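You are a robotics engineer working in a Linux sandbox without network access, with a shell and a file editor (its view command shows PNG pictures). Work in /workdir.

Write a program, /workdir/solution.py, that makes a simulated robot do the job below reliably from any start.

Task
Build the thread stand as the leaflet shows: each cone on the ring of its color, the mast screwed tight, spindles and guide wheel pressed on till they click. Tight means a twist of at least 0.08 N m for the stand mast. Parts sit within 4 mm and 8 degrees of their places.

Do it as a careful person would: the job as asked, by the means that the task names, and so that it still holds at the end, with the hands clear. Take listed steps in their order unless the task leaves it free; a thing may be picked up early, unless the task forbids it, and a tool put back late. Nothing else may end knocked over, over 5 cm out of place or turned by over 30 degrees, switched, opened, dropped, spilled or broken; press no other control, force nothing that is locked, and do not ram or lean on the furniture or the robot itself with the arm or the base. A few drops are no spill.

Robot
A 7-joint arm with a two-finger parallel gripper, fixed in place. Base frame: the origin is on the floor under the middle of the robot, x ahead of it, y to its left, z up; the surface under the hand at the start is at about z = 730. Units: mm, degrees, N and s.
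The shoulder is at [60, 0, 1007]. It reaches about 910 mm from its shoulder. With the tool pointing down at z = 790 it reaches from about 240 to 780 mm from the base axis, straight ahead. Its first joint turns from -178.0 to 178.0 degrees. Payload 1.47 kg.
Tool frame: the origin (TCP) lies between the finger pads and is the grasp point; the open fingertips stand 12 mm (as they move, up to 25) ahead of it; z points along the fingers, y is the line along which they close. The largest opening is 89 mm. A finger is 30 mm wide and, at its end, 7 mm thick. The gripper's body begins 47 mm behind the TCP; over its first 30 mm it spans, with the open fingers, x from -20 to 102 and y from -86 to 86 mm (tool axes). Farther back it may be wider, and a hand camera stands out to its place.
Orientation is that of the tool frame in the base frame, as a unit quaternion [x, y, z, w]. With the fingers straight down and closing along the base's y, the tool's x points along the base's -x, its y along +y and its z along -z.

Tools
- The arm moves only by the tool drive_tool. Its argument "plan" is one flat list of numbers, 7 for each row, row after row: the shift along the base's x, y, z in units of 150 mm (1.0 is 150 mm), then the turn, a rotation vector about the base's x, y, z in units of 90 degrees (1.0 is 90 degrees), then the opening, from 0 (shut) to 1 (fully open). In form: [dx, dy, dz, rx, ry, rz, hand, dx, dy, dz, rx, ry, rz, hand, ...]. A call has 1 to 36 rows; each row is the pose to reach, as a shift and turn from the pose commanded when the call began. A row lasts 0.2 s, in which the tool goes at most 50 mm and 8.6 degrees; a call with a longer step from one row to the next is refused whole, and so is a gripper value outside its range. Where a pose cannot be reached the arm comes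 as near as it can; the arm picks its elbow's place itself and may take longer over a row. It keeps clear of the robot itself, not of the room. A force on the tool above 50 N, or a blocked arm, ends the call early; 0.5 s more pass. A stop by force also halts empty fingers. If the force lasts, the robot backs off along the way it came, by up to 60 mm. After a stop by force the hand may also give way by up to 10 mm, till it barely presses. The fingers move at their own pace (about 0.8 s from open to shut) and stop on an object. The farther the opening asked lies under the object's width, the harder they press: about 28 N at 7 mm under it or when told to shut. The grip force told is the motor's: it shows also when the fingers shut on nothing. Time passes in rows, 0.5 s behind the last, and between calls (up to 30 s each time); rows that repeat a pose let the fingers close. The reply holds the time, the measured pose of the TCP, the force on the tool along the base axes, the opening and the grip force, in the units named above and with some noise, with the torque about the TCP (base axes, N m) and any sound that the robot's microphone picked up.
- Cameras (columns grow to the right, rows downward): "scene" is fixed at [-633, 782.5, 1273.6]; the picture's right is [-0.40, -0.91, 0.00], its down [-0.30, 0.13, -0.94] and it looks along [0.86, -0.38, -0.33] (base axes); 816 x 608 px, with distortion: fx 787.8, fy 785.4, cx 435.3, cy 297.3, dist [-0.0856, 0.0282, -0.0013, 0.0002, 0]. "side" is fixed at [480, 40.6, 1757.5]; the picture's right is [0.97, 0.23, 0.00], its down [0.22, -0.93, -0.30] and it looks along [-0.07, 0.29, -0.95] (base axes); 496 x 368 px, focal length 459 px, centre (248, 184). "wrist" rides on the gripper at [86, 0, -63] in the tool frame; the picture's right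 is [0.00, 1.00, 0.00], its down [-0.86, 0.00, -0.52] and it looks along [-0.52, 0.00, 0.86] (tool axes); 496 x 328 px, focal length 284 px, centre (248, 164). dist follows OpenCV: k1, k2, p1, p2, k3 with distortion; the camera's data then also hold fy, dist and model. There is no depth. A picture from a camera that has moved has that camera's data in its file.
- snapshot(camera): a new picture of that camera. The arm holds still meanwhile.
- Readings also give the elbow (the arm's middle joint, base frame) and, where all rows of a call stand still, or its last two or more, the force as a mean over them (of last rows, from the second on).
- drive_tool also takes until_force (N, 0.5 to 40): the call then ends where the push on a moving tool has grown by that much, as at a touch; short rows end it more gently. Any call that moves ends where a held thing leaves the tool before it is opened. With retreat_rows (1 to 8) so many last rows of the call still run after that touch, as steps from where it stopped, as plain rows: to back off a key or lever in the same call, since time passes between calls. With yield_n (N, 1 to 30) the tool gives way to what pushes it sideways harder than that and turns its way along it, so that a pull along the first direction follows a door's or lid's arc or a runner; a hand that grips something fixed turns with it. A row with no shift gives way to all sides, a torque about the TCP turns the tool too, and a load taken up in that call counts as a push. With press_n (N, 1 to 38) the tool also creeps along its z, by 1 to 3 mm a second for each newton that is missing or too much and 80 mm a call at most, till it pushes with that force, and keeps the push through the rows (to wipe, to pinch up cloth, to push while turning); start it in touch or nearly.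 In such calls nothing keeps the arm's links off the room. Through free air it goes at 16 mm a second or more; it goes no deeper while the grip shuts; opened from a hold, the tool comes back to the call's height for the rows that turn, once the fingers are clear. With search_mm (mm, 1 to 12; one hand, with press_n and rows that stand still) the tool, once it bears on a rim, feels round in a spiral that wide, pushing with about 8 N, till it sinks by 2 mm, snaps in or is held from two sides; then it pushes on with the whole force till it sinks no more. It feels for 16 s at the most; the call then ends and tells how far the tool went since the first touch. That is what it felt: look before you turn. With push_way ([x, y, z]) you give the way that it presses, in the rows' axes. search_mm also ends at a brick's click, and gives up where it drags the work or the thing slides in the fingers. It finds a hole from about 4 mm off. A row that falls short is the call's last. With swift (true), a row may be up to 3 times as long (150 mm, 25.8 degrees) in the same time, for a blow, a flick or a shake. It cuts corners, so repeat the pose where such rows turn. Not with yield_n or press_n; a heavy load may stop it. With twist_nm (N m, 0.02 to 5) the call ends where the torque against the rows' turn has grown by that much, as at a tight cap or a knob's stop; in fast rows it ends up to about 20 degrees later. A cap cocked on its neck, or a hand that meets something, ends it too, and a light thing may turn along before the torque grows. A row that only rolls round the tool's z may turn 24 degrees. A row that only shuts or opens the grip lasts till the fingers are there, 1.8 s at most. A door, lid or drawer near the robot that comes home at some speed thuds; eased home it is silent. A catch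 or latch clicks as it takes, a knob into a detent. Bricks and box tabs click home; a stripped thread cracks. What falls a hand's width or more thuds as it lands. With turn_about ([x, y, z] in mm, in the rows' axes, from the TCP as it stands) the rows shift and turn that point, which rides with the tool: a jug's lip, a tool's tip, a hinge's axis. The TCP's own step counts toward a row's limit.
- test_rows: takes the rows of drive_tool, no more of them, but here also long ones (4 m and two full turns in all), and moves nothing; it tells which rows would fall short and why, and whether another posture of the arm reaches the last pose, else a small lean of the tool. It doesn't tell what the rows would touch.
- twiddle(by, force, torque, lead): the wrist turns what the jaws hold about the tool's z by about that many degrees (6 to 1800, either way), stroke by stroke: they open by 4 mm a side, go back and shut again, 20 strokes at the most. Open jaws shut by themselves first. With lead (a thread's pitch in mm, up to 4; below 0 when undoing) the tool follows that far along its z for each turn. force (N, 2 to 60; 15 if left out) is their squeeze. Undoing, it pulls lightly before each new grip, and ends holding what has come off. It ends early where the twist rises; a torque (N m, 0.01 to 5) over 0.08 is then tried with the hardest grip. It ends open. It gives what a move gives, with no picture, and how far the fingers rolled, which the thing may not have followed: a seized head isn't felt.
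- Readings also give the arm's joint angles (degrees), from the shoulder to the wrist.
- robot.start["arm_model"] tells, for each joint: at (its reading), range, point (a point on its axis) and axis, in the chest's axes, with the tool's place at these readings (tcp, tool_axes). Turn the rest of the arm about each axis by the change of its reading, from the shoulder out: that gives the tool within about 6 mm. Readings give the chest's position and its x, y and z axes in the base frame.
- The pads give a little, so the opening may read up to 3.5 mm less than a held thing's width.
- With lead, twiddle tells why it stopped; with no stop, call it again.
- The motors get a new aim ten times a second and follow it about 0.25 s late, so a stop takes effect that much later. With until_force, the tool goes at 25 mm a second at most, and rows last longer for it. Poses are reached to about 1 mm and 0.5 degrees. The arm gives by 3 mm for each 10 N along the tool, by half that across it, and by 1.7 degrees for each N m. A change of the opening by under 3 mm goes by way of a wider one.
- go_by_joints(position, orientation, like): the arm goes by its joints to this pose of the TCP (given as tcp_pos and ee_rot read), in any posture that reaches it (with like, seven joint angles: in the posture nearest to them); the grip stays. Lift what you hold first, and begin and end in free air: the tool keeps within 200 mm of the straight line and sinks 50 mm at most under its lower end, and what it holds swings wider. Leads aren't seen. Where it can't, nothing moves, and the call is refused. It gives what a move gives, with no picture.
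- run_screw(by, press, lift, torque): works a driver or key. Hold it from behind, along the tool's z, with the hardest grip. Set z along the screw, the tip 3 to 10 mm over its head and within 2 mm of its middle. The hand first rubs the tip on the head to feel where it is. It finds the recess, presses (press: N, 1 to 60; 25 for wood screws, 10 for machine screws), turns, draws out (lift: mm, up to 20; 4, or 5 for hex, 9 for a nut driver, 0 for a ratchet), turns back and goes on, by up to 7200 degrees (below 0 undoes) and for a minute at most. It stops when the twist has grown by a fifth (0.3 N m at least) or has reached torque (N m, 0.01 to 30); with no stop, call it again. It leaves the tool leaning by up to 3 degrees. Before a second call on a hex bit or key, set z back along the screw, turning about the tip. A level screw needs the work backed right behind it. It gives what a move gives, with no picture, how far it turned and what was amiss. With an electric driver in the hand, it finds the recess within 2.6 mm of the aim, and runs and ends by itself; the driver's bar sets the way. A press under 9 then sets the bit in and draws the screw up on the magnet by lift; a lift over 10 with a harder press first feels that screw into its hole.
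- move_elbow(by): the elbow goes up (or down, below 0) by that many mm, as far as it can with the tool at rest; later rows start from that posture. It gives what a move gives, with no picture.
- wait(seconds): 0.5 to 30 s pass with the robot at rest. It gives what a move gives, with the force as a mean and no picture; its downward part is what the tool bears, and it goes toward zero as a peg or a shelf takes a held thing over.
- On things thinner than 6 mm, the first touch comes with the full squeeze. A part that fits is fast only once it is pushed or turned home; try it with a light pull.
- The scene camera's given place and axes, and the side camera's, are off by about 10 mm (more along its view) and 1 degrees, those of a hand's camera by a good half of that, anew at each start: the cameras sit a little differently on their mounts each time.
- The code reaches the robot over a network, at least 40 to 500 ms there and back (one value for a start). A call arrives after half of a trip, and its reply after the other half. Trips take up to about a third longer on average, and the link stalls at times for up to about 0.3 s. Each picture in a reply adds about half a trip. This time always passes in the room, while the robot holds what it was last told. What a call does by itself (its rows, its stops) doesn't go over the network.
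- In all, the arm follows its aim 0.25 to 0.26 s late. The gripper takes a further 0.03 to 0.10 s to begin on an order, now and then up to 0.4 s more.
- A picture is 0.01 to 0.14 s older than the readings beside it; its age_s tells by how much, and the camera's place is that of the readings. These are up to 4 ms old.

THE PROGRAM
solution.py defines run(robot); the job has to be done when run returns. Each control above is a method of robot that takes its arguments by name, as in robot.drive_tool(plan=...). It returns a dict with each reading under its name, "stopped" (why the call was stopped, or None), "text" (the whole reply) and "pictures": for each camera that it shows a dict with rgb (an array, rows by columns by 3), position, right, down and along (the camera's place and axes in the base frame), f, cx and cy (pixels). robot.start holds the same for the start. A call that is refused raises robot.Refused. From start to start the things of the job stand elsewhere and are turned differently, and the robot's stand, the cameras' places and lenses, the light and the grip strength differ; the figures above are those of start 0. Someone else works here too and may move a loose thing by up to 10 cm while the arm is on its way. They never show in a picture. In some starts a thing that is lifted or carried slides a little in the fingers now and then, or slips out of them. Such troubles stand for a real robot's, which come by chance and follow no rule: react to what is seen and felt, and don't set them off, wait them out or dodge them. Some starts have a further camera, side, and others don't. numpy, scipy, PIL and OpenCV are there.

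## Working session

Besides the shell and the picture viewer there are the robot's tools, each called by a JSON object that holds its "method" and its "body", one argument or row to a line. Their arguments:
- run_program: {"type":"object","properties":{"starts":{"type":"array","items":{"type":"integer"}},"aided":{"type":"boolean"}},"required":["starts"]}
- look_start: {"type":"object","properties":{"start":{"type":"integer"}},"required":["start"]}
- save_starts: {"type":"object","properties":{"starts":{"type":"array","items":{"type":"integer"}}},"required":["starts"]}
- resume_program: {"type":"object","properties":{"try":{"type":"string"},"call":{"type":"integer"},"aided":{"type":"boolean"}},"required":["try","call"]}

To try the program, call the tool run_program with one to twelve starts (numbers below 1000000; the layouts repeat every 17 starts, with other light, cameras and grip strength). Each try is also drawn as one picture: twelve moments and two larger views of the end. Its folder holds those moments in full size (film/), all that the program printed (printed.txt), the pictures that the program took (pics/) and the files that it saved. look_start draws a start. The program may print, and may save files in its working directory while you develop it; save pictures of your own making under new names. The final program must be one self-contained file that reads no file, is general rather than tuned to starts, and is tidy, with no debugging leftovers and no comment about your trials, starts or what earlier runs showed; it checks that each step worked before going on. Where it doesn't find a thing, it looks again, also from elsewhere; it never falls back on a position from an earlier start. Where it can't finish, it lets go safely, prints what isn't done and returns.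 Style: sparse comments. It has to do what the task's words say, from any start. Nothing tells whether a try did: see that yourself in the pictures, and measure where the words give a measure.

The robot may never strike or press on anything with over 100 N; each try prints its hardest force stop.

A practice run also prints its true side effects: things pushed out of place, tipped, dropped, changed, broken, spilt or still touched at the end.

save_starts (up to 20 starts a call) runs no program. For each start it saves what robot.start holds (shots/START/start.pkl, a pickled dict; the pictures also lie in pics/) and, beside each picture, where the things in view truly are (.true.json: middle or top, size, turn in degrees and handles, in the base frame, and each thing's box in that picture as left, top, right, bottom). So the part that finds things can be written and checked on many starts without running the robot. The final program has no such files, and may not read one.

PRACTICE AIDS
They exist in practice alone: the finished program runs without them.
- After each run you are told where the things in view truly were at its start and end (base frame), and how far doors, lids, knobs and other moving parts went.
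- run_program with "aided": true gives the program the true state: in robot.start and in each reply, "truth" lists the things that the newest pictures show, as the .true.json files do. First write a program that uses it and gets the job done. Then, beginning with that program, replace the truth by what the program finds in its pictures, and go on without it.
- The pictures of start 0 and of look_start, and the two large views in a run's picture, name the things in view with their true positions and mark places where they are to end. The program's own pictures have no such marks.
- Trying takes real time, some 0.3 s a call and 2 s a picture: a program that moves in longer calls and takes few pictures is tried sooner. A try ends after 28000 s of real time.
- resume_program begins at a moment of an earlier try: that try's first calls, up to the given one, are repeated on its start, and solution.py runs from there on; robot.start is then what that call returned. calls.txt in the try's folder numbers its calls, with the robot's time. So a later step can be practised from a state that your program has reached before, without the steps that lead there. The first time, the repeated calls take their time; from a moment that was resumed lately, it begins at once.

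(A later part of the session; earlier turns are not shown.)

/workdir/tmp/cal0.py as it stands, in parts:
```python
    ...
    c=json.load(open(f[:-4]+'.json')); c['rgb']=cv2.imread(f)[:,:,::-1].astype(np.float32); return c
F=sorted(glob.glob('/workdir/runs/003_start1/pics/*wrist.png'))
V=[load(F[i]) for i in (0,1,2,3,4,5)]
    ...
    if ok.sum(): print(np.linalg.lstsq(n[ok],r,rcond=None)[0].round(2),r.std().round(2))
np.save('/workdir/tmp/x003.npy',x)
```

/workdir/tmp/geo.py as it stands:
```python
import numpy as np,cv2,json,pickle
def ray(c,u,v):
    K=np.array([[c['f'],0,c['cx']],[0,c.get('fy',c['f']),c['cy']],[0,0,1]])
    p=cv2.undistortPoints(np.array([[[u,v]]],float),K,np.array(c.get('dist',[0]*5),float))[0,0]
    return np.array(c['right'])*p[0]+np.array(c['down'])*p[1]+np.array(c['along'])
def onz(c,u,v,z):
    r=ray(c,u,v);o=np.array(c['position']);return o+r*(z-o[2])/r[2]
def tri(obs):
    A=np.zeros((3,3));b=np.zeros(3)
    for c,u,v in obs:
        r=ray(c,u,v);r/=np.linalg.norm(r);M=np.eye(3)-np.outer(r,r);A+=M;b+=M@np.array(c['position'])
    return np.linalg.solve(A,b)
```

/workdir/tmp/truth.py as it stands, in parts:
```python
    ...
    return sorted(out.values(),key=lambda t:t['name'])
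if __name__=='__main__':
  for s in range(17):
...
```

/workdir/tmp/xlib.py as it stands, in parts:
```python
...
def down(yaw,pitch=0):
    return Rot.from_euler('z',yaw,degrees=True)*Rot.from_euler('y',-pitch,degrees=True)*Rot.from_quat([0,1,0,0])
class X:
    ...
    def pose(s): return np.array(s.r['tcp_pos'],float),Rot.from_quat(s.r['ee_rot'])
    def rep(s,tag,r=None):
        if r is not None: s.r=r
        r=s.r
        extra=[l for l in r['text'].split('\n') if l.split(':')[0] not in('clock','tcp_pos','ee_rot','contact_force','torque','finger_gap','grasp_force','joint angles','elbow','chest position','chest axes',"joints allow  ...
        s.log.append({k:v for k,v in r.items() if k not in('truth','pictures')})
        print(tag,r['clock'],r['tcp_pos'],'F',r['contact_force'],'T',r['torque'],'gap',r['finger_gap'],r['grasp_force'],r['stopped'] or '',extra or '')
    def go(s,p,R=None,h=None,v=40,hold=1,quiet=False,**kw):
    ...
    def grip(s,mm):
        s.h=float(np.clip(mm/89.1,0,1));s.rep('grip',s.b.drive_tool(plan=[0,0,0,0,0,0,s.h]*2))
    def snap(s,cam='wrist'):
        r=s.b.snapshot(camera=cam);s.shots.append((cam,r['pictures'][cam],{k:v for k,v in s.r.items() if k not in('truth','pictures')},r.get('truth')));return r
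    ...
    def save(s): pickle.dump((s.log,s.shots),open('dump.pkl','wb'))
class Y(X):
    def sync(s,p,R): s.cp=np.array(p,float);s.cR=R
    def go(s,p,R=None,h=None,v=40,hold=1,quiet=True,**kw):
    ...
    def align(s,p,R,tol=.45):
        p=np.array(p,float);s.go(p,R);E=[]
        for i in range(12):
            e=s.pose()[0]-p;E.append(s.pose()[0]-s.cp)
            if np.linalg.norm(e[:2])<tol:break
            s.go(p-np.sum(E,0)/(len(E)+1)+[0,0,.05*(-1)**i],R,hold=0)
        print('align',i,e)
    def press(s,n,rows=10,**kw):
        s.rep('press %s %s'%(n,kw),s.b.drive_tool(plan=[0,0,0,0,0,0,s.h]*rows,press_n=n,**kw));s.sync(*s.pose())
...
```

View /workdir/tmp/m.jpg

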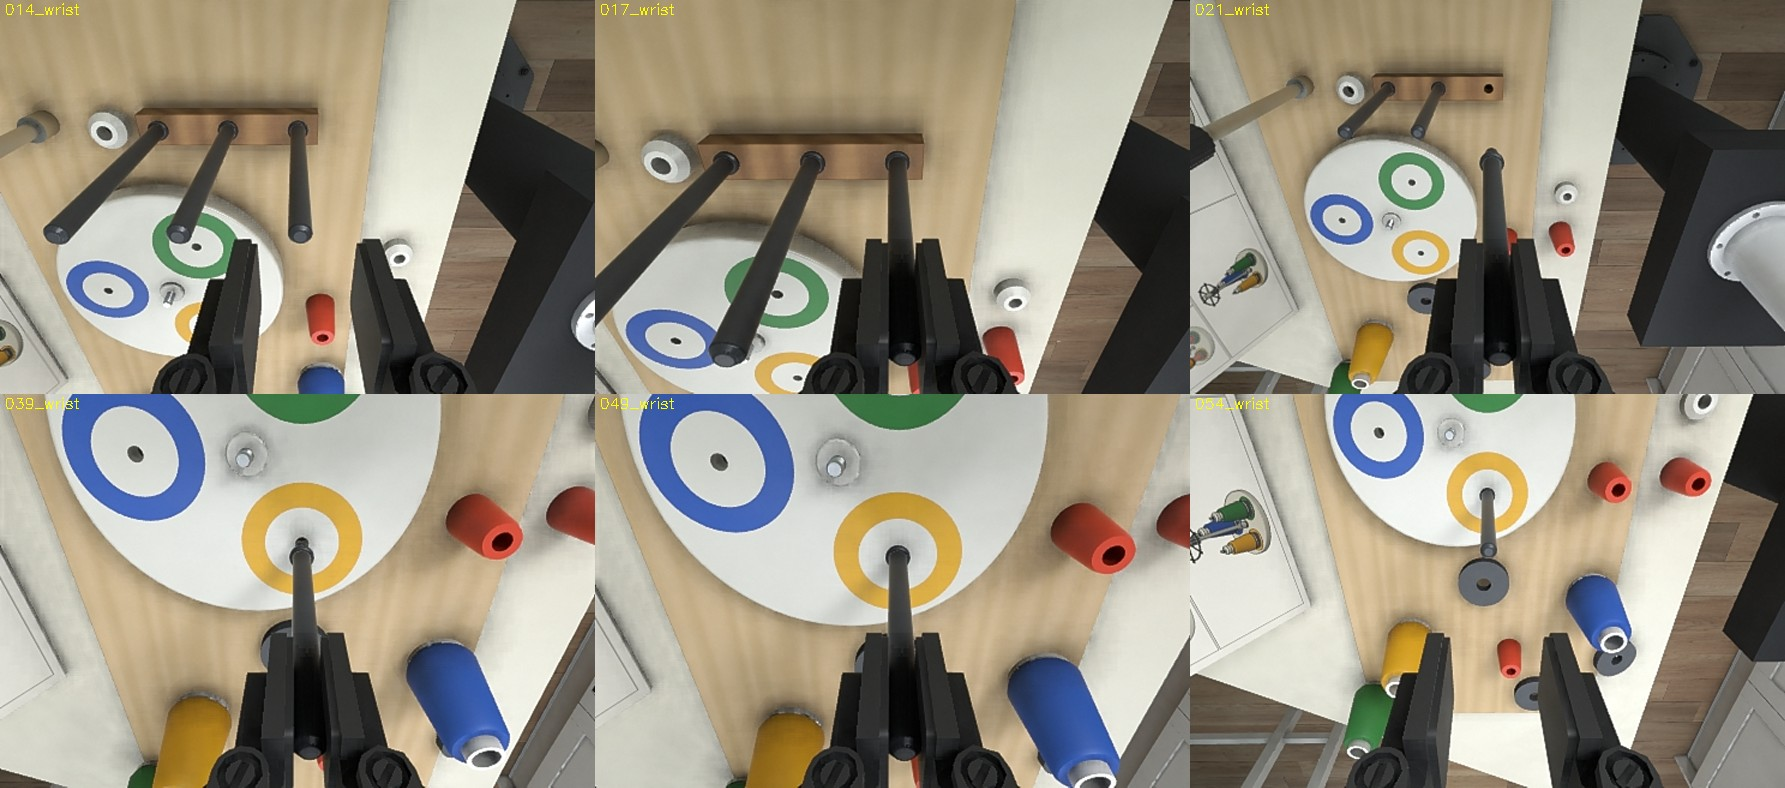

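```bash
cd /workdir; cat > tmp/crop.py <<'E'
import sys;sys.path.insert(0,'/workdir/tmp')
from geo import *
from scipy.spatial.transform import Rotation as Rot
import glob
x=np.load('/workdir/tmp/x003.npy')
def load(f):
    c=json.load(open(f[:-4]+'.json')); c['rgb']=cv2.imread(f)
    R=Rot.from_matrix(np.array([c['right'],c['down'],c['along']]).T).as_matrix()
    c['o']=np.array(c['position'])+R@x[:3]; c['R']=R@Rot.from_rotvec(x[3:6],degrees=True).as_matrix();return c
def proj(c,P):
    q=(P-c['o'])@c['R']; return q[...,:2]/q[...,2:]*c['f']+[c['cx']-.5,c['cy']-.5]
def rect(c,xy,r,z0,z1,k=6):
    # resample the picture on the vertical plane through xy that faces the camera
    d=np.r_[np.array(xy)-c['o'][:2],0];d/=np.linalg.norm(d);s=np.cross(d,[0,0,1])
    a,z=np.meshgrid(np.arange(-r,r,1/k),np.arange(z1,z0,-1/k))
    P=np.r_[xy,0]+a[...,None]*s+z[...,None]*np.array([0,0,1.])
    p=proj(c,P).astype(np.float32);im=cv2.remap(c['rgb'],p[...,0],p[...,1],cv2.INTER_CUBIC)
    for zz in range(int(np.ceil(z0/5)*5),int(z1),5):
        y=int((z1-zz)*k);cv2.line(im,(0,y),(14,y),(0,255,255),1);cv2.putText(im,str(zz),(15,y+4),0,.33,(0,255,255),1)
    for aa in range(-int(r/5)*5,int(r),5):
        u=int((aa+r)*k);cv2.line(im,(u,0),(u,10 if aa else 25),(0,255,255),1)
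    return im
if __name__=='__main__':
    A=sorted(glob.glob('/workdir/runs/003_start1/pics/*wrist.png'));B=sorted(glob.glob('/workdir/runs/004_start1/pics/*wrist.png'))
    g=lambda L,n:load([f for f in L if n in f.split('/')[-1]][0])
    def tr(obs):
        return tri([(dict(position=c['o'],right=c['R'][:,0],down=c['R'][:,1],along=c['R'][:,2],f=c['f'],cx=c['cx']-.5,cy=c['cy']-.5),u,v) for c,u,v in obs])
    w=tr([(g(A,'020'),(1611-1290)/1.3,(637-426)/1.3),(g(A,'023'),328/1.3,(1076-852)/1.3),(g(B,'053'),333/1.3,(653-426)/1.3)]);print(w)
    ims=[rect(g(B,'053'),w[:2],25,715,790),rect(g(B,'058'),[595,-200],22,875,950),rect(g(B,'061'),[595,-200],22,720,795),rect(g(B,'064'),[547,-197],22,720,795),rect(g(B,'067'),[525.07,-49.4],22,730,805),rect(g(B,'064'),[508,-200],15,725,800)]
    cv2.imwrite('/workdir/tmp/m.jpg',np.hstack([i[:450] for i in ims]))
E
python3 tmp/crop.py
```

```text
[ 584.40853955 -371.88188286  764.07919243]
```

View /workdir/tmp/m.jpg

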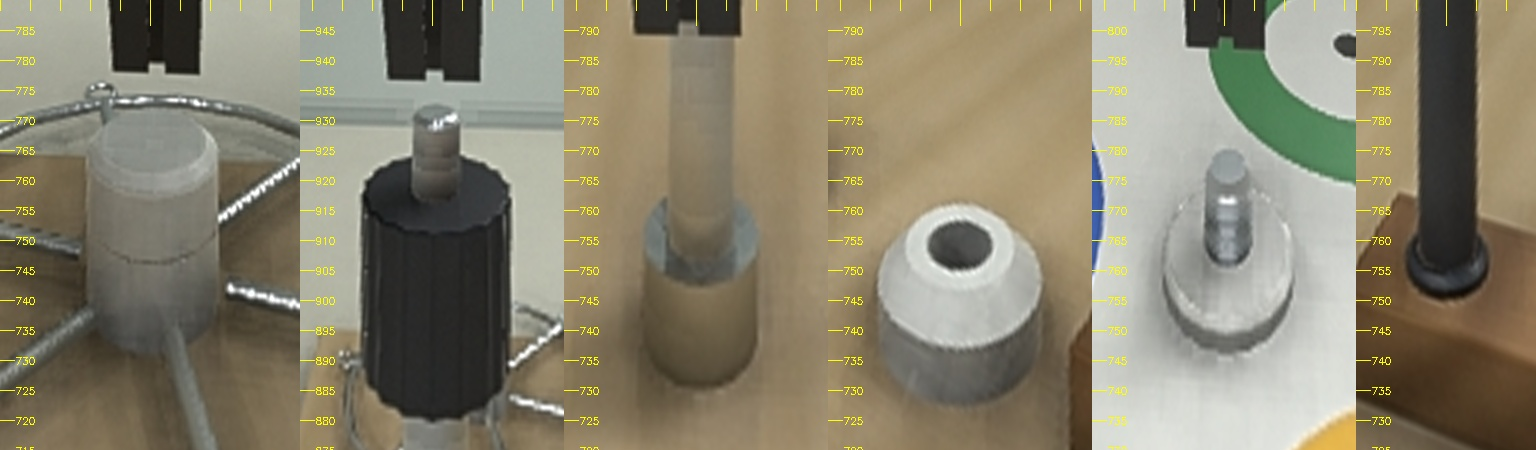

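```bash
cd /workdir; cat tmp/xlib.py > solution.py; cat >> solution.py <<'E'
def tip(g): return 12+np.sqrt(55**2-(35.47-(89-g)/2)**2)-42.04
def run(robot):
    x=Y(robot);R=down(90)
    x.r=robot.go_by_joints(position=[500,-50,1000],orientation=list(R.as_quat()),like=[0,0,0,90,0,90,90]);x.sync([500,-50,1000],R)
    H={'b':np.array([583,-49.7]),'y':np.array([496,.5]),'g':np.array([496,-99.9])}
    def pick(xy,ztip,w,R=R,zup=1010,op=18):
        z=ztip+tip(w)
        x.go([*x.cp[:2],zup]);x.go([*xy,zup],R,h=min(1,(w+op)/89.1));x.go([*xy,z+55]);x.snap();x.go([*xy,z],v=20);x.align([*xy,z],R,.8);x.grip(0);x.snap()
        p=x.pose()[0];x.go([*xy,z+40],v=10);x.go([*xy,zup]);return p-[*xy,0]
    def free(w,z=1000):
        x.grip(w);x.go(x.pose()[0]*[1,1,0]+[0,0,z])
    for k,sx in (('y',412),('b',460),('g',508)):
        o=pick([sx,-200],843,10,zup=1030);o[1]=0
        x.go([*H[k],1030]);x.align([*(H[k]+o[:2]),o[2]+20],R);x.press(8,rows=10);x.press(14,rows=3);free(30);x.tr('cone spindle',H[k])
    for k,xy in (('y',[500,97]),('b',[434,266])):
        o=pick(xy,743,54,op=14);o[0]*=1;o[1]=0
        x.go([*H[k],1010]);x.align([*(H[k]+o[:2]),o[2]+143],R,.8);x.snap();x.go([*(H[k]+o[:2]),840],v=5,until_force=6);x.snap();free(68);x.tr('felt pad',H[k])
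    for k,xy in (('y',[470,192]),('b',[389,-9])):
        o=pick(xy,765,26);o[1]=0
        x.go([*H[k],1010]);x.align([*(H[k]+o[:2]),o[2]+143],R,.6);x.snap();x.go([*(H[k]+o[:2]),840],v=5,until_force=6);x.snap();free(45);x.tr('cone holder',H[k])
    for k,xy,nm in (('y',[584,172],'gold'),('b',[384,114],'blue')):
        o=pick(xy,795,46,zup=1000);o[1]=0
        x.go([*H[k],1010]);x.align([*(H[k]+o[:2]),o[2]+143],R,.8);x.snap();x.go([*(H[k]+o[:2]),840],v=5,until_force=6);x.snap();free(64);x.tr(nm+' thread cone',H[k])
    for k,xy in (('y',[463,-299]),):
        o=pick(xy,743,27);o[1]=0
        x.go([*H[k],1010]);x.align([*(H[k]+o[:2]),o[2]+143],R,.5);x.snap();x.press(4);x.press(10);x.snap();free(45);x.tr('cone retainer',H[k])
    C=np.array([525,-49.7])
    o=pick([595,-200],895,25,zup=1080);o[1]=0
    x.go([*C,1080]);x.go([*C,1000]);x.align([*(C+o[:2]),o[2]+40],R,.5);x.snap();x.press(4);x.snap();x.tr('stand mast',C)
    for i in range(3):
        x.rep('tw',robot.twiddle(by=720,force=15,torque=0.15,lead=1.25));print(x.r['joint angles']);x.tr('stand mast',C)
    x.sync(*x.pose());x.h=.5;x.go(x.cp+[0,0,100]);x.go([500,-150,1050],R)
    o=pick([584.4,-371.9],749,22,zup=1020);o[1]=0;x.snap()
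    x.go([*C,1030]);x.align([*(C+o[:2]),o[2]+220],R,.5);x.snap();x.press(4);x.press(8);x.press(14);x.snap();free(45,1080);x.snap();x.snap('scene')
    x.save()
E
```

```text
(no output)
```

{"method": "run_program", "body": {
  "starts": [1],
  "aided": true
}}

```text
start 1: the program ran to its end; ended at 343 s after 279 calls; force stops 1, the hardest at 61 N; side effects: none; picture: runs/007_start1/film.png
truly, at the start (base frame, mm): felt pad middle [434.0, 266.0, 746.0], turned -3.0 degrees; cone holder middle [318.0, -11.0, 750.0], turned -85.0 degrees; gold thread cone middle [584.0, 172.0, 783.0], turned -52.0 degrees; cone retainer middle [463.0, -299.0, 748.0], turned -155.0 degrees; felt pad middle [338.0, 207.0, 742.0], turned -69.0 degrees; cone holder middle [470.0, 192.0, 761.0], turned 135.0 degrees; green thread cone middle [642.0, 270.0, 783.0], turned 146.0 degrees; cone retainer middle [318.0, -71.0, 737.0], turned 180.0 degrees; felt pad middle [500.0, 97.0, 746.0], turned -90.0 degrees; cone holder middle [389.0, -9.0, 761.0], turned -155.0 degrees; blue thread cone middle [384.0, 114.0, 783.0], turned 57.0 degrees; cone retainer middle [547.0, -197.0, 748.0], turned -180.0 degrees; cone spindle middle [508.0, -200.0, 810.0], turned -90.0 degrees; cone spindle middle [460.0, -200.0, 810.0], turned -90.0 degrees; cone spindle middle [412.0, -200.0, 810.0], turned -90.0 degrees; stand mast middle [595.0, -200.0, 836.0], turned -90.0 degrees
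truly, at the end (base frame, mm): felt pad middle [642.0, -28.0, 746.0], turned -86.0 degrees; cone holder middle [318.0, -11.0, 750.0], turned -85.0 degrees; gold thread cone middle [534.0, 145.0, 765.0], turned -6.0 degrees; cone retainer middle [498.0, 1.0, 808.0], turned -158.0 degrees; felt pad middle [338.0, 207.0, 742.0], turned -69.0 degrees; cone holder middle [498.0, -2.0, 781.0], turned 138.0 degrees; green thread cone middle [642.0, 270.0, 783.0], turned 146.0 degrees; cone retainer middle [318.0, -71.0, 737.0], turned 180.0 degrees; felt pad middle [521.0, 40.0, 763.0], turned 93.0 degrees; cone holder middle [678.0, 123.0, 743.0], turned -83.0 degrees; blue thread cone middle [580.0, -59.0, 804.0], turned 50.0 degrees; cone retainer middle [547.0, -197.0, 748.0], turned -180.0 degrees; cone spindle middle [498.0, -118.0, 815.0], turned -82.0 degrees; cone spindle middle [577.0, -56.0, 815.0], turned -82.0 degrees; cone spindle middle [483.0, -19.0, 815.0], turned -83.0 degrees; stand mast middle [593.0, 42.0, 763.0], turned 131.0 degrees
 808.0] 0 [801.0, 815.0]
align 2 [-0.1   0.2   1.05]
grip 266.6 [594.9, -199.7, 920.9] F [0.6, 0.1, 0.9] T [-0.04, 0.01, 0.01] gap 25.0 27.7  ['mean force: [0.08, -0.19, 0.18]', 'stops so far: 1, the hardest at 61 N']
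align 0 [-0.1 -0.2 -2.6]
press 4 {} 277.1 [525.4, -49.2, 944.9] F [-0.8, 0.5, 3.9] T [0.0, 0.11, -0.03] gap 25.0 27.6  ['mean force: [0.07, 0.04, 0.44]', 'stops so far: 1, the hardest at 61 N']
   TRUTH stand mast [525.0, -49.0, 860.0] 0 [765.0, 956.0]
tw 295.6 [523.5, -49.9, 942.0] F [0.4, 0.5, -0.1] T [0.0, 0.04, -0.01] gap 0.0 22.9 the grip shut on nothing ['mean force: [-0.2, -0.18, 0.16]', 'stops so far: 1, the hardest at 61 N', 'fingers rolled: 60.0', 'strokes: 1', 'stopped: the grip shut on nothing']
[-3.1, 1.2, -3.1, 119.7, 0.1, 59.6, -36.5]
   TRUTH stand mast [594.0, 41.0, 763.0] 97 [736.0, 790.0]
tw 297.9 [523.4, -49.9, 942.0] F [1.0, 1.0, -0.4] T [-0.03, 0.04, 0.03] gap 0.0 22.7 the jaws are shut, and hold nothing ['mean force: [0.06, -0.11, -0.02]', 'stops so far: 1, the hardest at 61 N', 'fingers rolled: 0.0', 'strokes: 0', 'stopped: the jaws are shut, and hold nothing']
[-3.1, 1.2, -3.1, 119.7, 0.1, 59.6, -36.5]
   TRUTH stand mast [594.0, 41.0, 763.0] 97 [736.0, 790.0]
tw 300.1 [523.5, -49.9, 942.0] F [-0.4, 0.4, -0.7] T [0.03, 0.01, -0.02] gap 0.0 22.5 the jaws are shut, and hold nothing ['mean force: [0.11, 0.1, -0.04]', 'stops so far: 1, the hardest at 61 N', 'fingers rolled: 0.0', 'strokes: 0', 'stopped: the jaws are shut, and hold nothing']
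[-3.1, 1.2, -3.1, 119.7, 0.1, 59.6, -36.5]
   TRUTH stand mast [594.0, 41.0, 763.0] 97 [736.0, 790.0]
align 0 [ 0.2   0.4  -1.72]
grip 316.0 [584.6, -371.5, 772.4] F [0.4, 0.4, 0.4] T [-0.02, -0.01, 0.0] gap 22.0 27.5  ['mean force: [0.17, 0.1, 0.28]', 'stops so far: 1, the hardest at 61 N']
align 9 [ 0.3 -0.2  0.2]
press 4 {} 333.7 [526.0, -50.0, 974.7] F [0.3, 0.1, -0.2] T [-0.06, 0.02, 0.0] gap 22.0 27.7  ['mean force: [0.2, -0.04, -0.52]', 'stops so far: 1, the hardest at 61 N']
press 8 {} 336.3 [525.9, -50.1, 941.0] F [0.4, -0.7, -0.5] T [0.01, -0.02, 0.02] gap 22.0 27.9  ['mean force: [0.15, -0.05, -0.37]', 'stops so far: 1, the hardest at 61 N']
press 14 {} 338.9 [527.0, -50.5, 909.8] F [-4.9, -0.4, 13.3] T [0.08, -0.04, 0.05] gap 22.0 28.5  ['mean force: [-2.12, -0.07, 6.03]', 'stops so far: 1, the hardest at 61 N']
grip 340.8 [527.0, -50.5, 909.8] F [0.1, 1.0, 0.2] T [-0.01, 0.02, 0.01] gap 44.7 0.1  ['mean force: [-0.28, -0.2, -0.07]', 'stops so far: 1, the hardest at 61 N']
```

```bash
cd /workdir; sed -e "s/'mean force[^]]*\]',\? \?//; s/'stops so far[^']*'//; s/ T \[[^]]*\]//" runs/007_start1/printed.txt | grep -v '^grip.* 0\.[0-9]  ' | head -62 | cut -c1-210; ls runs/007_start1/film
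```

```text
align 1 [-0.4   0.    0.59]
grip 14.4 [411.5, -200.0, 868.2] F [0.1, -0.3, 0.5] gap 9.9 28.3  []
align 1 [ 0.1 -0.2 -0.3]
press 8 {} 24.7 [496.1, -0.0, 872.3] F [-4.6, 0.6, 8.4] gap 9.9 27.7  ['heard: snap']
press 14 {} 25.9 [496.1, -0.0, 872.2] F [-5.9, 0.3, 15.6] gap 9.9 27.4  []
   TRUTH cone spindle [496.0, 0.0, 815.0] 0 [748.0, 881.0]
align 1 [-0.4   0.1  -3.41]
grip 38.8 [459.6, -200.0, 864.0] F [-0.2, 0.0, 0.2] gap 9.4 27.5  []
align 1 [-0.4 -0.1 -3.4]
press 8 {} 49.0 [583.0, -49.9, 866.9] F [-1.5, -0.6, 6.5] gap 9.4 27.8  ['heard: snap']
press 14 {} 50.2 [583.2, -50.0, 866.9] F [-4.7, -0.3, 14.2] gap 9.4 27.7  []
   TRUTH cone spindle [583.0, -50.0, 815.0] 0 [748.0, 881.0]
align 2 [-0.2  -0.7  -2.81]
grip 63.5 [507.6, -200.4, 865.0] F [0.7, 0.7, -0.5] gap 9.7 28.0  []
align 2 [-0.1 -0.4 -3.1]
press 8 {} 74.0 [496.4, -99.8, 870.8] F [-0.2, 0.3, 0.4] gap 9.7 28.4  []
press 14 {} 75.2 [496.5, -100.1, 869.2] F [-6.3, -0.6, 15.3] gap 9.7 28.1  ['heard: snap']
   TRUTH cone spindle [496.0, -100.0, 815.0] 0 [748.0, 881.0]
go 85.2 [508.8, 89.3, 806.4] F [-0.6, -0.7, -0.5] gap 67.8 0.0 stopped in row 3: the force on the tool passed its limit at 61 N (the readings are from after the stop); the commanded pose is now the measured one
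align 11 [-1.7  -0.1  -0.94]
grip 97.4 [499.0, 96.9, 764.5] F [-4.2, 11.7, 8.1] gap 53.9 27.3  []
align 2 [0.1 0.  0.4]
go 107.2 [494.6, 0.1, 904.1] F [-0.3, -0.2, 0.0] gap 53.9 27.7 stopped in row 3: the force on the tool changed by as much as was asked; the commanded pose now lies on the row's line, as far along as the tool go
   TRUTH felt pad [506.0, 40.0, 762.0] 139 [734.0, 791.0]
align 1 [-0.6   0.4   0.36]
grip 120.1 [433.3, 266.4, 765.3] F [0.6, 0.3, -0.5] gap 54.0 27.4  []
align 1 [ 0.1 -0.2  0.4]
go 129.9 [583.2, -49.1, 904.9] F [0.1, 0.9, 0.8] gap 54.0 27.5 stopped in row 3: the force on the tool changed by as much as was asked; the commanded pose now lies on the row's line, as far along as the tool go
   TRUTH felt pad [635.0, -29.0, 756.0] 156 [738.0, 775.0]
align 1 [0.   0.4  0.48]
grip 142.9 [469.6, 192.3, 790.4] F [0.3, -0.1, -0.3] gap 25.5 27.7  []
align 3 [ 0.4 -0.4 -0.4]
go 156.7 [494.2, 0.5, 840.7] F [0.0, 1.6, 0.3] gap 25.5 27.8  []
   TRUTH cone holder [499.0, 1.0, 781.0] 0 [761.0, 801.0]
align 2 [ 0.3   0.2  -1.22]
grip 169.7 [389.3, -8.7, 789.6] F [-0.3, 0.3, -0.1] gap 25.3 27.7  []
align 3 [0.1 0.2 0.2]
go 180.1 [583.6, -49.7, 929.0] F [0.8, 0.3, 1.3] gap 26.2 27.5 stopped in row 3: the force on the tool changed by as much as was asked; the commanded pose now lies on the row's line, as far along as the tool go
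   TRUTH cone holder [499.0, 1.0, 781.0] 0 [761.0, 801.0]
align 1 [-0.7   0.3  -0.96]
grip 192.0 [583.2, 172.2, 817.7] F [-0.3, -0.8, 1.0] gap 43.5 27.6  []
align 2 [ 0.2  0.  -0.8]
go 201.4 [496.5, -0.1, 957.8] F [0.2, 1.1, 0.7] gap 43.5 27.5 stopped in row 2: the force on the tool changed by as much as was asked; the commanded pose now lies on the row's line, as far along as the tool got
   TRUTH gold thread cone [534.0, 145.0, 765.0] 98 [720.0, 809.0]
align 0 [ 0.1   0.   -0.06]
grip 212.6 [384.1, 114.0, 818.2] F [0.5, -0.6, -0.1] gap 43.9 28.1  []
align 1 [-0.5  0.1 -0.4]
go 224.0 [581.9, -50.9, 900.9] F [-3.8, -2.0, -0.9] gap 43.9 28.0 stopped in row 14: the force on the tool changed by as much as was asked; the commanded pose now lies on the row's line, as far along as the too
   TRUTH blue thread cone [570.0, -59.0, 805.0] 4 [761.0, 849.0]
align 2 [0.7  0.2  0.42]
grip 237.6 [463.6, -298.8, 768.1] F [0.2, -1.0, 0.3] gap 26.5 28.2  []
align 3 [0.4 0.2 0.8]
press 4 {} 250.2 [496.9, 1.7, 895.0] F [-0.2, 0.1, -0.4] gap 26.5 28.4  []
press 10 {} 252.8 [497.3, 1.5, 852.5] F [-0.3, -0.3, -0.1] gap 26.5 28.0  []
   TRUTH cone retainer [498.0, 1.0, 808.0] 0 [801.0, 815.0]
align 2 [-0.1   0.2   1.05]
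grip 266.6 [594.9, -199.7, 920.9] F [0.6, 0.1, 0.9] gap 25.0 27.7  []
align 0 [-0.1 -0.2 -2.6]
press 4 {} 277.1 [525.4, -49.2, 944.9] F [-0.8, 0.5, 3.9] gap 25.0 27.6  []
   TRUTH stand mast [525.0, -49.0, 860.0] 0 [765.0, 956.0]
tw 295.6 [523.5, -49.9, 942.0] F [0.4, 0.5, -0.1] gap 0.0 22.9 the grip shut on nothing [, 'fingers rolled: 60.0', 'strokes: 1', 'stopped: the grip shut on nothing']
[-3.1, 1.2, -3.1, 119.7, 0.1, 59.6, -36.5]
00_0s.png
01_21s.png
02_40s.png
03_63s.png
04_87s.png
05_105s.png
06_131s.png
07_157s.png
08_196s.png
09_244s.png
10_296s.png
11_343s.png
```

View /workdir/runs/007_start1/film.png

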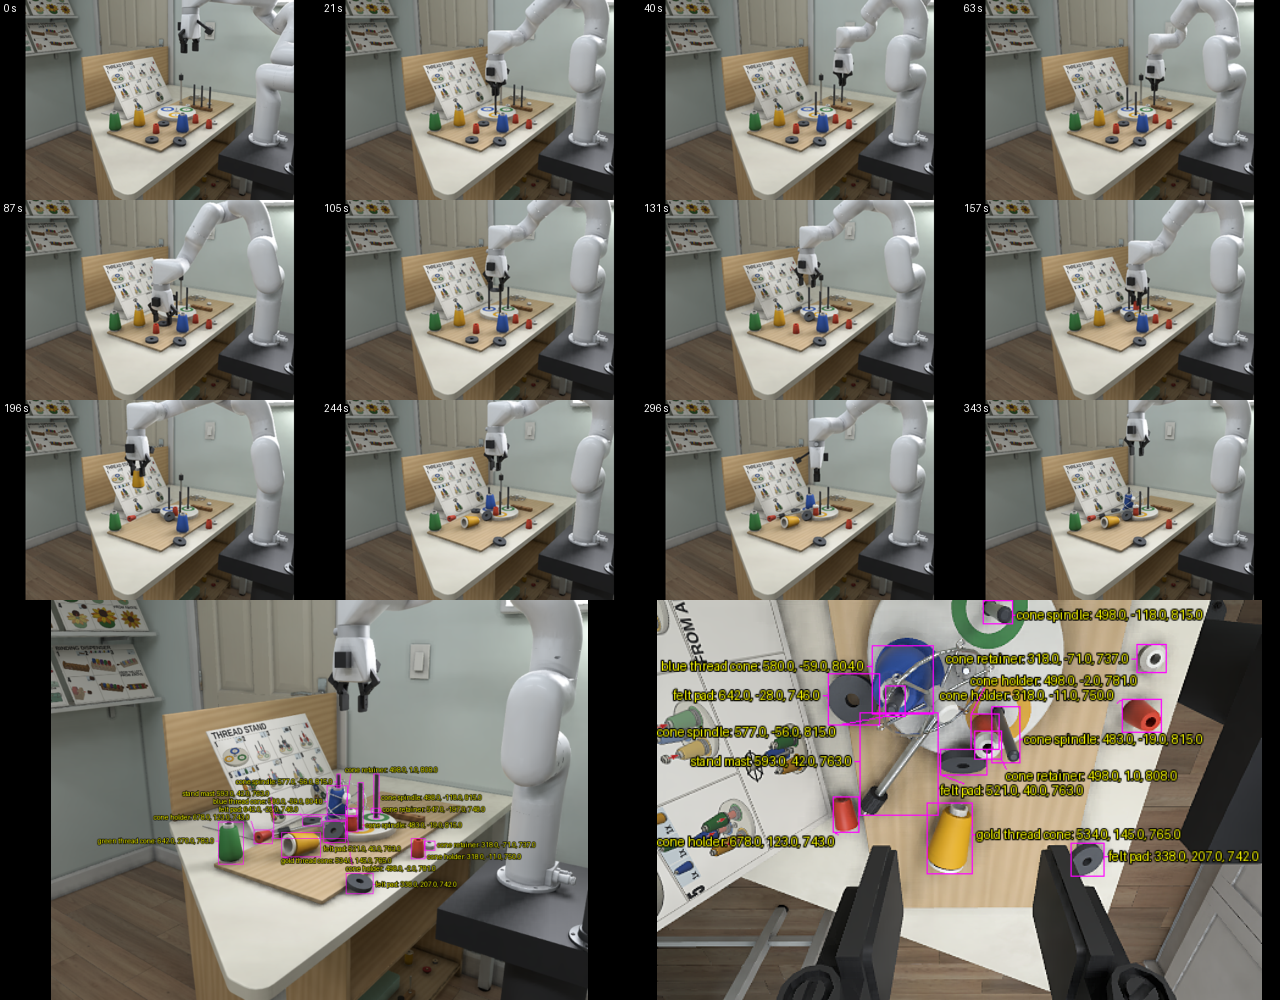

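```bash
cd /workdir; python3 - <<'E'
s=open('tmp/xlib.py').read()
s=s.replace("'joint angles','elbow',","'joint angles','elbow','mean force','stops so far',").replace("r['stopped'] or '',extra or '')","(r['stopped'] or '')[:90],[e for e in extra if not e.startswith('stopped')] or '')")
open('tmp/xlib.py','w').write(s)
E
cat tmp/xlib.py > solution.py; cat >> solution.py <<'E'
def tip(g): return 12+np.sqrt(55**2-(35.47-(89-g)/2)**2)-42.04
def run(robot):
    x=Y(robot);R=down(90);Q=down(180)
    x.r=robot.go_by_joints(position=[500,-50,1000],orientation=list(R.as_quat()),like=[0,0,0,90,0,90,90]);x.sync([500,-50,1000],R)
    H={'b':np.array([583,-49.7]),'y':np.array([496,.3]),'g':np.array([496,-99.9])}
    def pick(xy,ztip,w,R=R,zup=1010,op=18):
        z=ztip+tip(w)
        x.go([*x.cp[:2],zup]);x.go([*xy,zup],R,h=min(1,(w+op)/89.1));x.go([*xy,z+55]);x.snap();x.go([*xy,z],v=20);x.align([*xy,z],R,.6);x.grip(0);x.snap()
        p=x.pose()[0];x.go([*xy,z+40],v=10);x.go([*xy,zup]);return p[2]
    def free(w,z=1000):
        x.grip(w);x.go(x.pose()[0]*[1,1,0]+[0,0,z])
    for k,sx in (('y',412),('b',460),('g',508)):
        o=pick([sx,-200],843,10,zup=1030)
        x.go([*H[k],1030]);x.align([*H[k],o+20],R);x.press(8,rows=10);x.press(14,rows=3);free(30)
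    for k,xy in (('y',[500,97]),('b',[434,266])):
        o=pick(xy,743,54,down(160),op=14)
        x.go([*H[k],1010],Q);x.align([*H[k],o+143],Q,.8);x.snap();x.go([*H[k],840],v=5,until_force=6);x.snap();free(68);x.tr('felt pad',H[k])
    for k,xy in (('y',[470,192]),('b',[389,-9])):
        o=pick(xy,765,26)
        x.go([*H[k],1010],Q);x.align([*H[k],o+143],Q,.6);x.snap();x.go([*H[k],840],v=5,until_force=6);x.snap();free(45);x.tr('cone holder',H[k])
    for k,xy,nm in (('y',[584,172],'gold'),('b',[384,114],'blue')):
        o=pick(xy,795,44,zup=1000)
        x.go([*H[k],1010],Q);x.align([*H[k],o+143],Q,.8);x.snap();x.go([*H[k],840],v=5,until_force=6);x.snap();free(64);x.tr(nm+' thread cone',H[k])
    for k,xy in (('y',[463,-299]),):
        o=pick(xy,743,27,Q)
        x.go([*H[k],1010],Q);x.align([*H[k],o+143],Q,.5);x.snap();x.press(4,rows=15);x.press(10);x.snap();free(45);x.tr('cone retainer',H[k])
    C=np.array([525,-49.7]);R=down(120)
    o=pick([595,-200],895,25,R,zup=1080)
    x.go([*C,1080]);x.go([*C,1000]);x.align([*C,o+40],R,.5);x.snap();x.press(4);x.snap();x.tr('stand mast',C)
    for i in range(2):
        x.rep('tw',robot.twiddle(by=1440,force=15,torque=0.15,lead=1.25));print(x.r['joint angles']);x.tr('stand mast',C);x.tr('cone spindle',H['b'])
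    x.sync(*x.pose());x.h=.5;x.go(x.cp+[0,0,100]);x.go([500,-150,1050],R)
    o=pick([584.4,-371.9],749,22,R,zup=1020);x.snap()
    x.go([*C,1030]);x.align([*C,o+220],R,.5);x.snap();x.press(4);x.press(8);x.press(14);x.snap();free(45,1080);x.snap();x.snap('scene')
    x.save()
E
```

```text
(no output)
```

{"method": "run_program", "body": {
  "starts": [1],
  "aided": true
}}

```text
start 1: the program ran to its end; ended at 477 s after 299 calls; force stops 0; side effects: none; picture: runs/008_start1/film.png
truly, at the start (base frame, mm): felt pad middle [434.0, 266.0, 746.0], turned -3.0 degrees; cone holder middle [318.0, -11.0, 750.0], turned -85.0 degrees; gold thread cone middle [584.0, 172.0, 783.0], turned -52.0 degrees; cone retainer middle [463.0, -299.0, 748.0], turned -155.0 degrees; felt pad middle [338.0, 207.0, 742.0], turned -69.0 degrees; cone holder middle [470.0, 192.0, 761.0], turned 135.0 degrees; green thread cone middle [642.0, 270.0, 783.0], turned 146.0 degrees; cone retainer middle [318.0, -71.0, 737.0], turned 180.0 degrees; felt pad middle [500.0, 97.0, 746.0], turned -90.0 degrees; cone holder middle [389.0, -9.0, 761.0], turned -155.0 degrees; blue thread cone middle [384.0, 114.0, 783.0], turned 57.0 degrees; cone retainer middle [547.0, -197.0, 748.0], turned -180.0 degrees; cone spindle middle [508.0, -200.0, 810.0], turned -90.0 degrees; cone spindle middle [460.0, -200.0, 810.0], turned -90.0 degrees; cone spindle middle [412.0, -200.0, 810.0], turned -90.0 degrees; stand mast middle [595.0, -200.0, 836.0], turned -90.0 degrees
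truly, at the end (base frame, mm): felt pad middle [583.0, -50.0, 766.0], turned 16.0 degrees; cone holder middle [318.0, -11.0, 750.0], turned -85.0 degrees; gold thread cone middle [495.0, 0.0, 813.0], turned 38.0 degrees; cone retainer middle [497.0, 0.0, 863.0], turned -155.0 degrees; felt pad middle [338.0, 207.0, 742.0], turned -69.0 degrees; cone holder middle [496.0, 0.0, 791.0], turned -121.0 degrees; green thread cone middle [642.0, 270.0, 783.0], turned 146.0 degrees; cone retainer middle [318.0, -71.0, 737.0], turned 180.0 degrees; felt pad middle [497.0, 1.0, 766.0], turned -68.0 degrees; cone holder middle [583.0, -49.0, 791.0], turned -64.0 degrees; blue thread cone middle [583.0, -49.0, 813.0], turned 148.0 degrees; cone retainer middle [547.0, -197.0, 748.0], turned -180.0 degrees; cone spindle middle [496.0, -100.0, 815.0], turned -90.0 degrees; cone spindle middle [583.0, -50.0, 815.0], turned -90.0 degrees; cone spindle middle [496.0, 0.0, 815.0], turned -90.0 degrees; stand mast middle [525.0, -50.0, 861.0], turned -87.0 degrees
4.1 0.1  
   TRUTH gold thread cone [495.0, -1.0, 813.0] 0 [771.0, 856.0]
align 2 [-0.1  -0.1   0.79]
grip 244.5 [384.0, 113.9, 819.2] F [0.0, -0.4, 0.0] T [-0.02, 0.01, 0.04] gap 43.4 27.5  
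align 0 [ 0.2  0.5 -1.7]
go 258.0 [583.7, -48.8, 849.3] F [0.2, -0.1, 0.3] T [-0.01, 0.01, -0.02] gap 43.4 27.9 stopped in row 25: the force on the tool changed by as much as was asked; the commanded po 
grip 259.4 [583.7, -48.8, 849.3] F [-0.1, -0.1, 0.1] T [0.01, 0.0, 0.01] gap 63.6 0.1  
   TRUTH blue thread cone [583.0, -49.0, 813.0] 0 [771.0, 856.0]
align 1 [ 0.   -0.5   0.82]
grip 271.1 [463.0, -299.5, 768.7] F [-0.2, -0.4, 0.4] T [-0.02, -0.01, 0.03] gap 26.8 28.5  
align 11 [-0.8 -0.5  0.5]
press 4 {} 292.4 [495.4, 0.1, 887.2] F [1.3, -0.3, -0.5] T [-0.01, 0.02, 0.01] gap 26.8 28.2  
press 10 {} 294.9 [496.6, 0.1, 883.7] F [-1.9, 0.1, 11.3] T [-0.05, 0.04, 0.01] gap 26.8 28.2  
grip 296.9 [496.4, 0.1, 883.7] F [0.6, 0.2, 0.4] T [-0.02, 0.02, 0.01] gap 45.0 0.1  
   TRUTH cone retainer [496.0, 0.0, 863.0] 0 [856.0, 870.0]
align 3 [ 0.4   0.3  -0.75]
grip 310.0 [595.3, -199.8, 918.9] F [-0.6, -0.4, -0.2] T [0.0, -0.02, 0.01] gap 24.7 27.7  
align 8 [ 0.3  0.  -1.1]
press 4 {} 326.9 [525.0, -49.6, 947.6] F [-0.3, -1.6, 3.5] T [-0.02, 0.06, 0.01] gap 24.7 27.7  
   TRUTH stand mast [525.0, -50.0, 866.0] 0 [770.0, 961.0]
tw 389.0 [525.2, -49.7, 944.0] F [0.7, 0.3, -0.2] T [-0.01, -0.01, 0.01] gap 37.5 0.0  ['fingers rolled: 1000.0', 'strokes: 7']
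[-2.2, 1.1, -4.0, 119.6, 0.2, 59.3, 154.2]
   TRUTH stand mast [525.0, -50.0, 862.0] 0 [767.0, 958.0]
   TRUTH cone spindle [583.0, -50.0, 815.0] 0 [748.0, 881.0]
tw 440.9 [525.0, -50.1, 942.3] F [0.3, 0.7, -0.4] T [0.01, 0.0, 0.01] gap 37.5 0.1 the twist at the wrist rose to the torque asked for ['fingers rolled: 440.0', 'strokes: 6']
[-3.3, 1.6, -3.0, 119.2, 0.4, 59.9, 0.9]
   TRUTH stand mast [525.0, -50.0, 861.0] 0 [765.0, 956.0]
   TRUTH cone spindle [583.0, -50.0, 815.0] 0 [748.0, 881.0]
align 1 [ 0.2   0.2  -0.72]
grip 454.5 [584.6, -371.7, 773.2] F [-0.6, -0.3, -0.7] T [0.03, 0.0, -0.01] gap 21.7 28.6  
align 4 [ 0.   0.3 -0.4]
press 4 {} 468.0 [524.9, -48.8, 986.7] F [-2.4, 1.0, 4.6] T [0.0, 0.09, -0.01] gap 21.7 28.3  
press 8 {} 470.6 [524.4, -48.7, 975.6] F [-3.1, 0.0, 5.7] T [-0.01, 0.11, 0.02] gap 21.7 27.5  ['heard: snap']
press 14 {} 473.2 [524.5, -48.7, 975.2] F [-6.4, 0.3, 12.6] T [-0.02, 0.12, -0.01] gap 21.7 27.6  
grip 475.0 [524.3, -48.7, 975.2] F [0.0, 0.6, 0.2] T [-0.02, 0.02, -0.04] gap 45.1 0.1
```

```bash
cd /workdir; sed -e "s/ T \[[^]]*\]//" runs/008_start1/printed.txt | grep -v '^grip.* 0\.[0-9]  ' | grep -v ^align | sed -n 10,38p | cut -c1-150
```

```text
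grip 100.6 [500.7, 98.4, 763.5] F [-0.6, 1.4, 3.9] gap 53.5 27.6  
go 114.3 [494.8, 2.6, 834.5] F [-0.4, 0.5, 2.6] gap 53.5 27.6  
   TRUTH felt pad [496.0, 1.0, 766.0] 0 [761.0, 771.0]
grip 128.3 [434.0, 265.8, 764.1] F [-0.3, 0.2, 0.1] gap 54.2 27.1  
go 140.6 [583.2, -52.1, 837.9] F [-0.3, -0.4, -0.1] gap 54.2 28.3  
   TRUTH felt pad [583.0, -50.0, 766.0] 0 [761.0, 771.0]
grip 155.5 [470.2, 191.8, 790.1] F [-0.6, 0.6, -0.6] gap 25.7 27.6  
go 170.0 [495.7, 1.1, 841.2] F [-0.9, -2.0, -0.1] gap 25.7 27.6  
   TRUTH cone holder [495.0, 0.0, 791.0] 0 [771.0, 811.0]
grip 184.7 [389.1, -8.9, 790.1] F [0.3, 0.3, -0.2] gap 25.6 28.1  
go 199.9 [583.5, -49.3, 840.5] F [-0.7, 0.2, 0.3] gap 25.6 28.1  
   TRUTH cone holder [583.0, -49.0, 791.0] 0 [771.0, 811.0]
grip 214.4 [584.4, 171.8, 818.5] F [0.6, 0.4, 1.4] gap 43.6 27.1  
go 229.5 [495.3, -0.5, 848.3] F [-0.8, 0.1, 0.9] gap 43.6 27.9 stopped in row 25: the force on the tool changed by as much as was asked; the commanded
   TRUTH gold thread cone [495.0, -1.0, 813.0] 0 [771.0, 856.0]
grip 244.5 [384.0, 113.9, 819.2] F [0.0, -0.4, 0.0] gap 43.4 27.5  
go 258.0 [583.7, -48.8, 849.3] F [0.2, -0.1, 0.3] gap 43.4 27.9 stopped in row 25: the force on the tool changed by as much as was asked; the commande
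   TRUTH blue thread cone [583.0, -49.0, 813.0] 0 [771.0, 856.0]
grip 271.1 [463.0, -299.5, 768.7] F [-0.2, -0.4, 0.4] gap 26.8 28.5  
press 4 {} 292.4 [495.4, 0.1, 887.2] F [1.3, -0.3, -0.5] gap 26.8 28.2  
press 10 {} 294.9 [496.6, 0.1, 883.7] F [-1.9, 0.1, 11.3] gap 26.8 28.2  
   TRUTH cone retainer [496.0, 0.0, 863.0] 0 [856.0, 870.0]
grip 310.0 [595.3, -199.8, 918.9] F [-0.6, -0.4, -0.2] gap 24.7 27.7  
press 4 {} 326.9 [525.0, -49.6, 947.6] F [-0.3, -1.6, 3.5] gap 24.7 27.7  
   TRUTH stand mast [525.0, -50.0, 866.0] 0 [770.0, 961.0]
tw 389.0 [525.2, -49.7, 944.0] F [0.7, 0.3, -0.2] gap 37.5 0.0  ['fingers rolled: 1000.0', 'strokes: 7']
[-2.2, 1.1, -4.0, 119.6, 0.2, 59.3, 154.2]
   TRUTH stand mast [525.0, -50.0, 862.0] 0 [767.0, 958.0]
   TRUTH cone spindle [583.0, -50.0, 815.0] 0 [748.0, 881.0]
```

```bash
cd /workdir; python3 - <<'E'
import pickle,cv2,numpy as np
log,sh=pickle.load(open('runs/008_start1/dump.pkl','rb'))
print(len(sh)); print([(i,round(s[2]['finger_gap']),round(s[2]['tcp_pos'][2])) for i,s in enumerate(sh)])
E
ls -la --time-style=full-iso runs/008_start1 | head; ls -la --time-style=full-iso solution.py
```

```text
57
[(0, 27, 920), (1, 10, 867), (2, 27, 916), (3, 10, 866), (4, 28, 914), (5, 10, 867), (6, 67, 811), (7, 54, 764), (8, 54, 906), (9, 54, 834), (10, 67, 996), (11, 67, 818), (12, 54, 764), (13, 54, 906), (14, 54, 838), (15, 68, 1003), (16, 43, 846), (17, 26, 790), (18, 26, 932), (19, 26, 841), (20, 45, 999), (21, 45, 844), (22, 26, 790), (23, 26, 933), (24, 26, 840), (25, 44, 1001), (26, 61, 873), (27, 44, 818), (28, 44, 961), (29, 44, 848), (30, 64, 1000), (31, 62, 871), (32, 43, 819), (33, 43, 960), (34, 43, 849), (35, 64, 1002), (36, 45, 824), (37, 27, 769), (38, 27, 911), (39, 27, 884), (40, 45, 996), (41, 43, 968), (42, 25, 919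), (43, 25, 958), (44, 25, 948), (45, 25, 948), (46, 38, 944), (47, 38, 944), (48, 38, 942), (49, 38, 942), (50, 40, 828), (51, 22, 773), (52, 22, 1022), (53, 22, 993), (54, 22, 975), (55, 45, 1072), (56, 45, 1072)]
total 29768
drwxr-xr-x 4 agent agent     4096 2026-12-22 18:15:05.218274149 +0000 .
drwxr-xr-x 9 agent agent     4096 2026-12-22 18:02:04.102309228 +0000 ..
-rw-r--r-- 1 agent agent     6566 1970-01-01 00:00:00.000000000 +0000 calls.txt
-rw-r--r-- 1 agent agent 29060796 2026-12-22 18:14:46.170275005 +0000 dump.pkl
drwxr-xr-x 2 agent agent     4096 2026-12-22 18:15:05.194274150 +0000 film
-rw-r--r-- 1 agent agent  1378938 1970-01-01 00:00:00.000000000 +0000 film.png
drwxr-xr-x 2 agent agent     4096 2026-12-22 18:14:46.111249670 +0000 pics
-rw-r--r-- 1 agent agent     5697 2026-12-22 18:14:43.290839721 +0000 printed.txt
-rw-r--r-- 1 agent agent     6159 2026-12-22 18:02:04.110286160 +0000 solution.py
-rw-r--r-- 1 agent agent 6159 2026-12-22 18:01:38.268968008 +0000 solution.py
```

```bash
cd /workdir; python3 - <<'E'
import pickle,cv2,numpy as np
log,sh=pickle.load(open('runs/008_start1/dump.pkl','rb'))
ims=[]
for i in (6,8,16,18,26,28,36,38,41,43,50,53):
    im=sh[i][1]['rgb'][:,98:398,::-1].copy();im=cv2.resize(im,None,fx=1.1,fy=1.1,interpolation=cv2.INTER_CUBIC);cv2.putText(im,str(i),(4,14),0,.5,(0,255,255));ims.append(im)
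cv2.imwrite('tmp/m.jpg',np.vstack([np.hstack(ims[:6]),np.hstack(ims[6:])]),[1,92])
E
```

```text
(no output)
```

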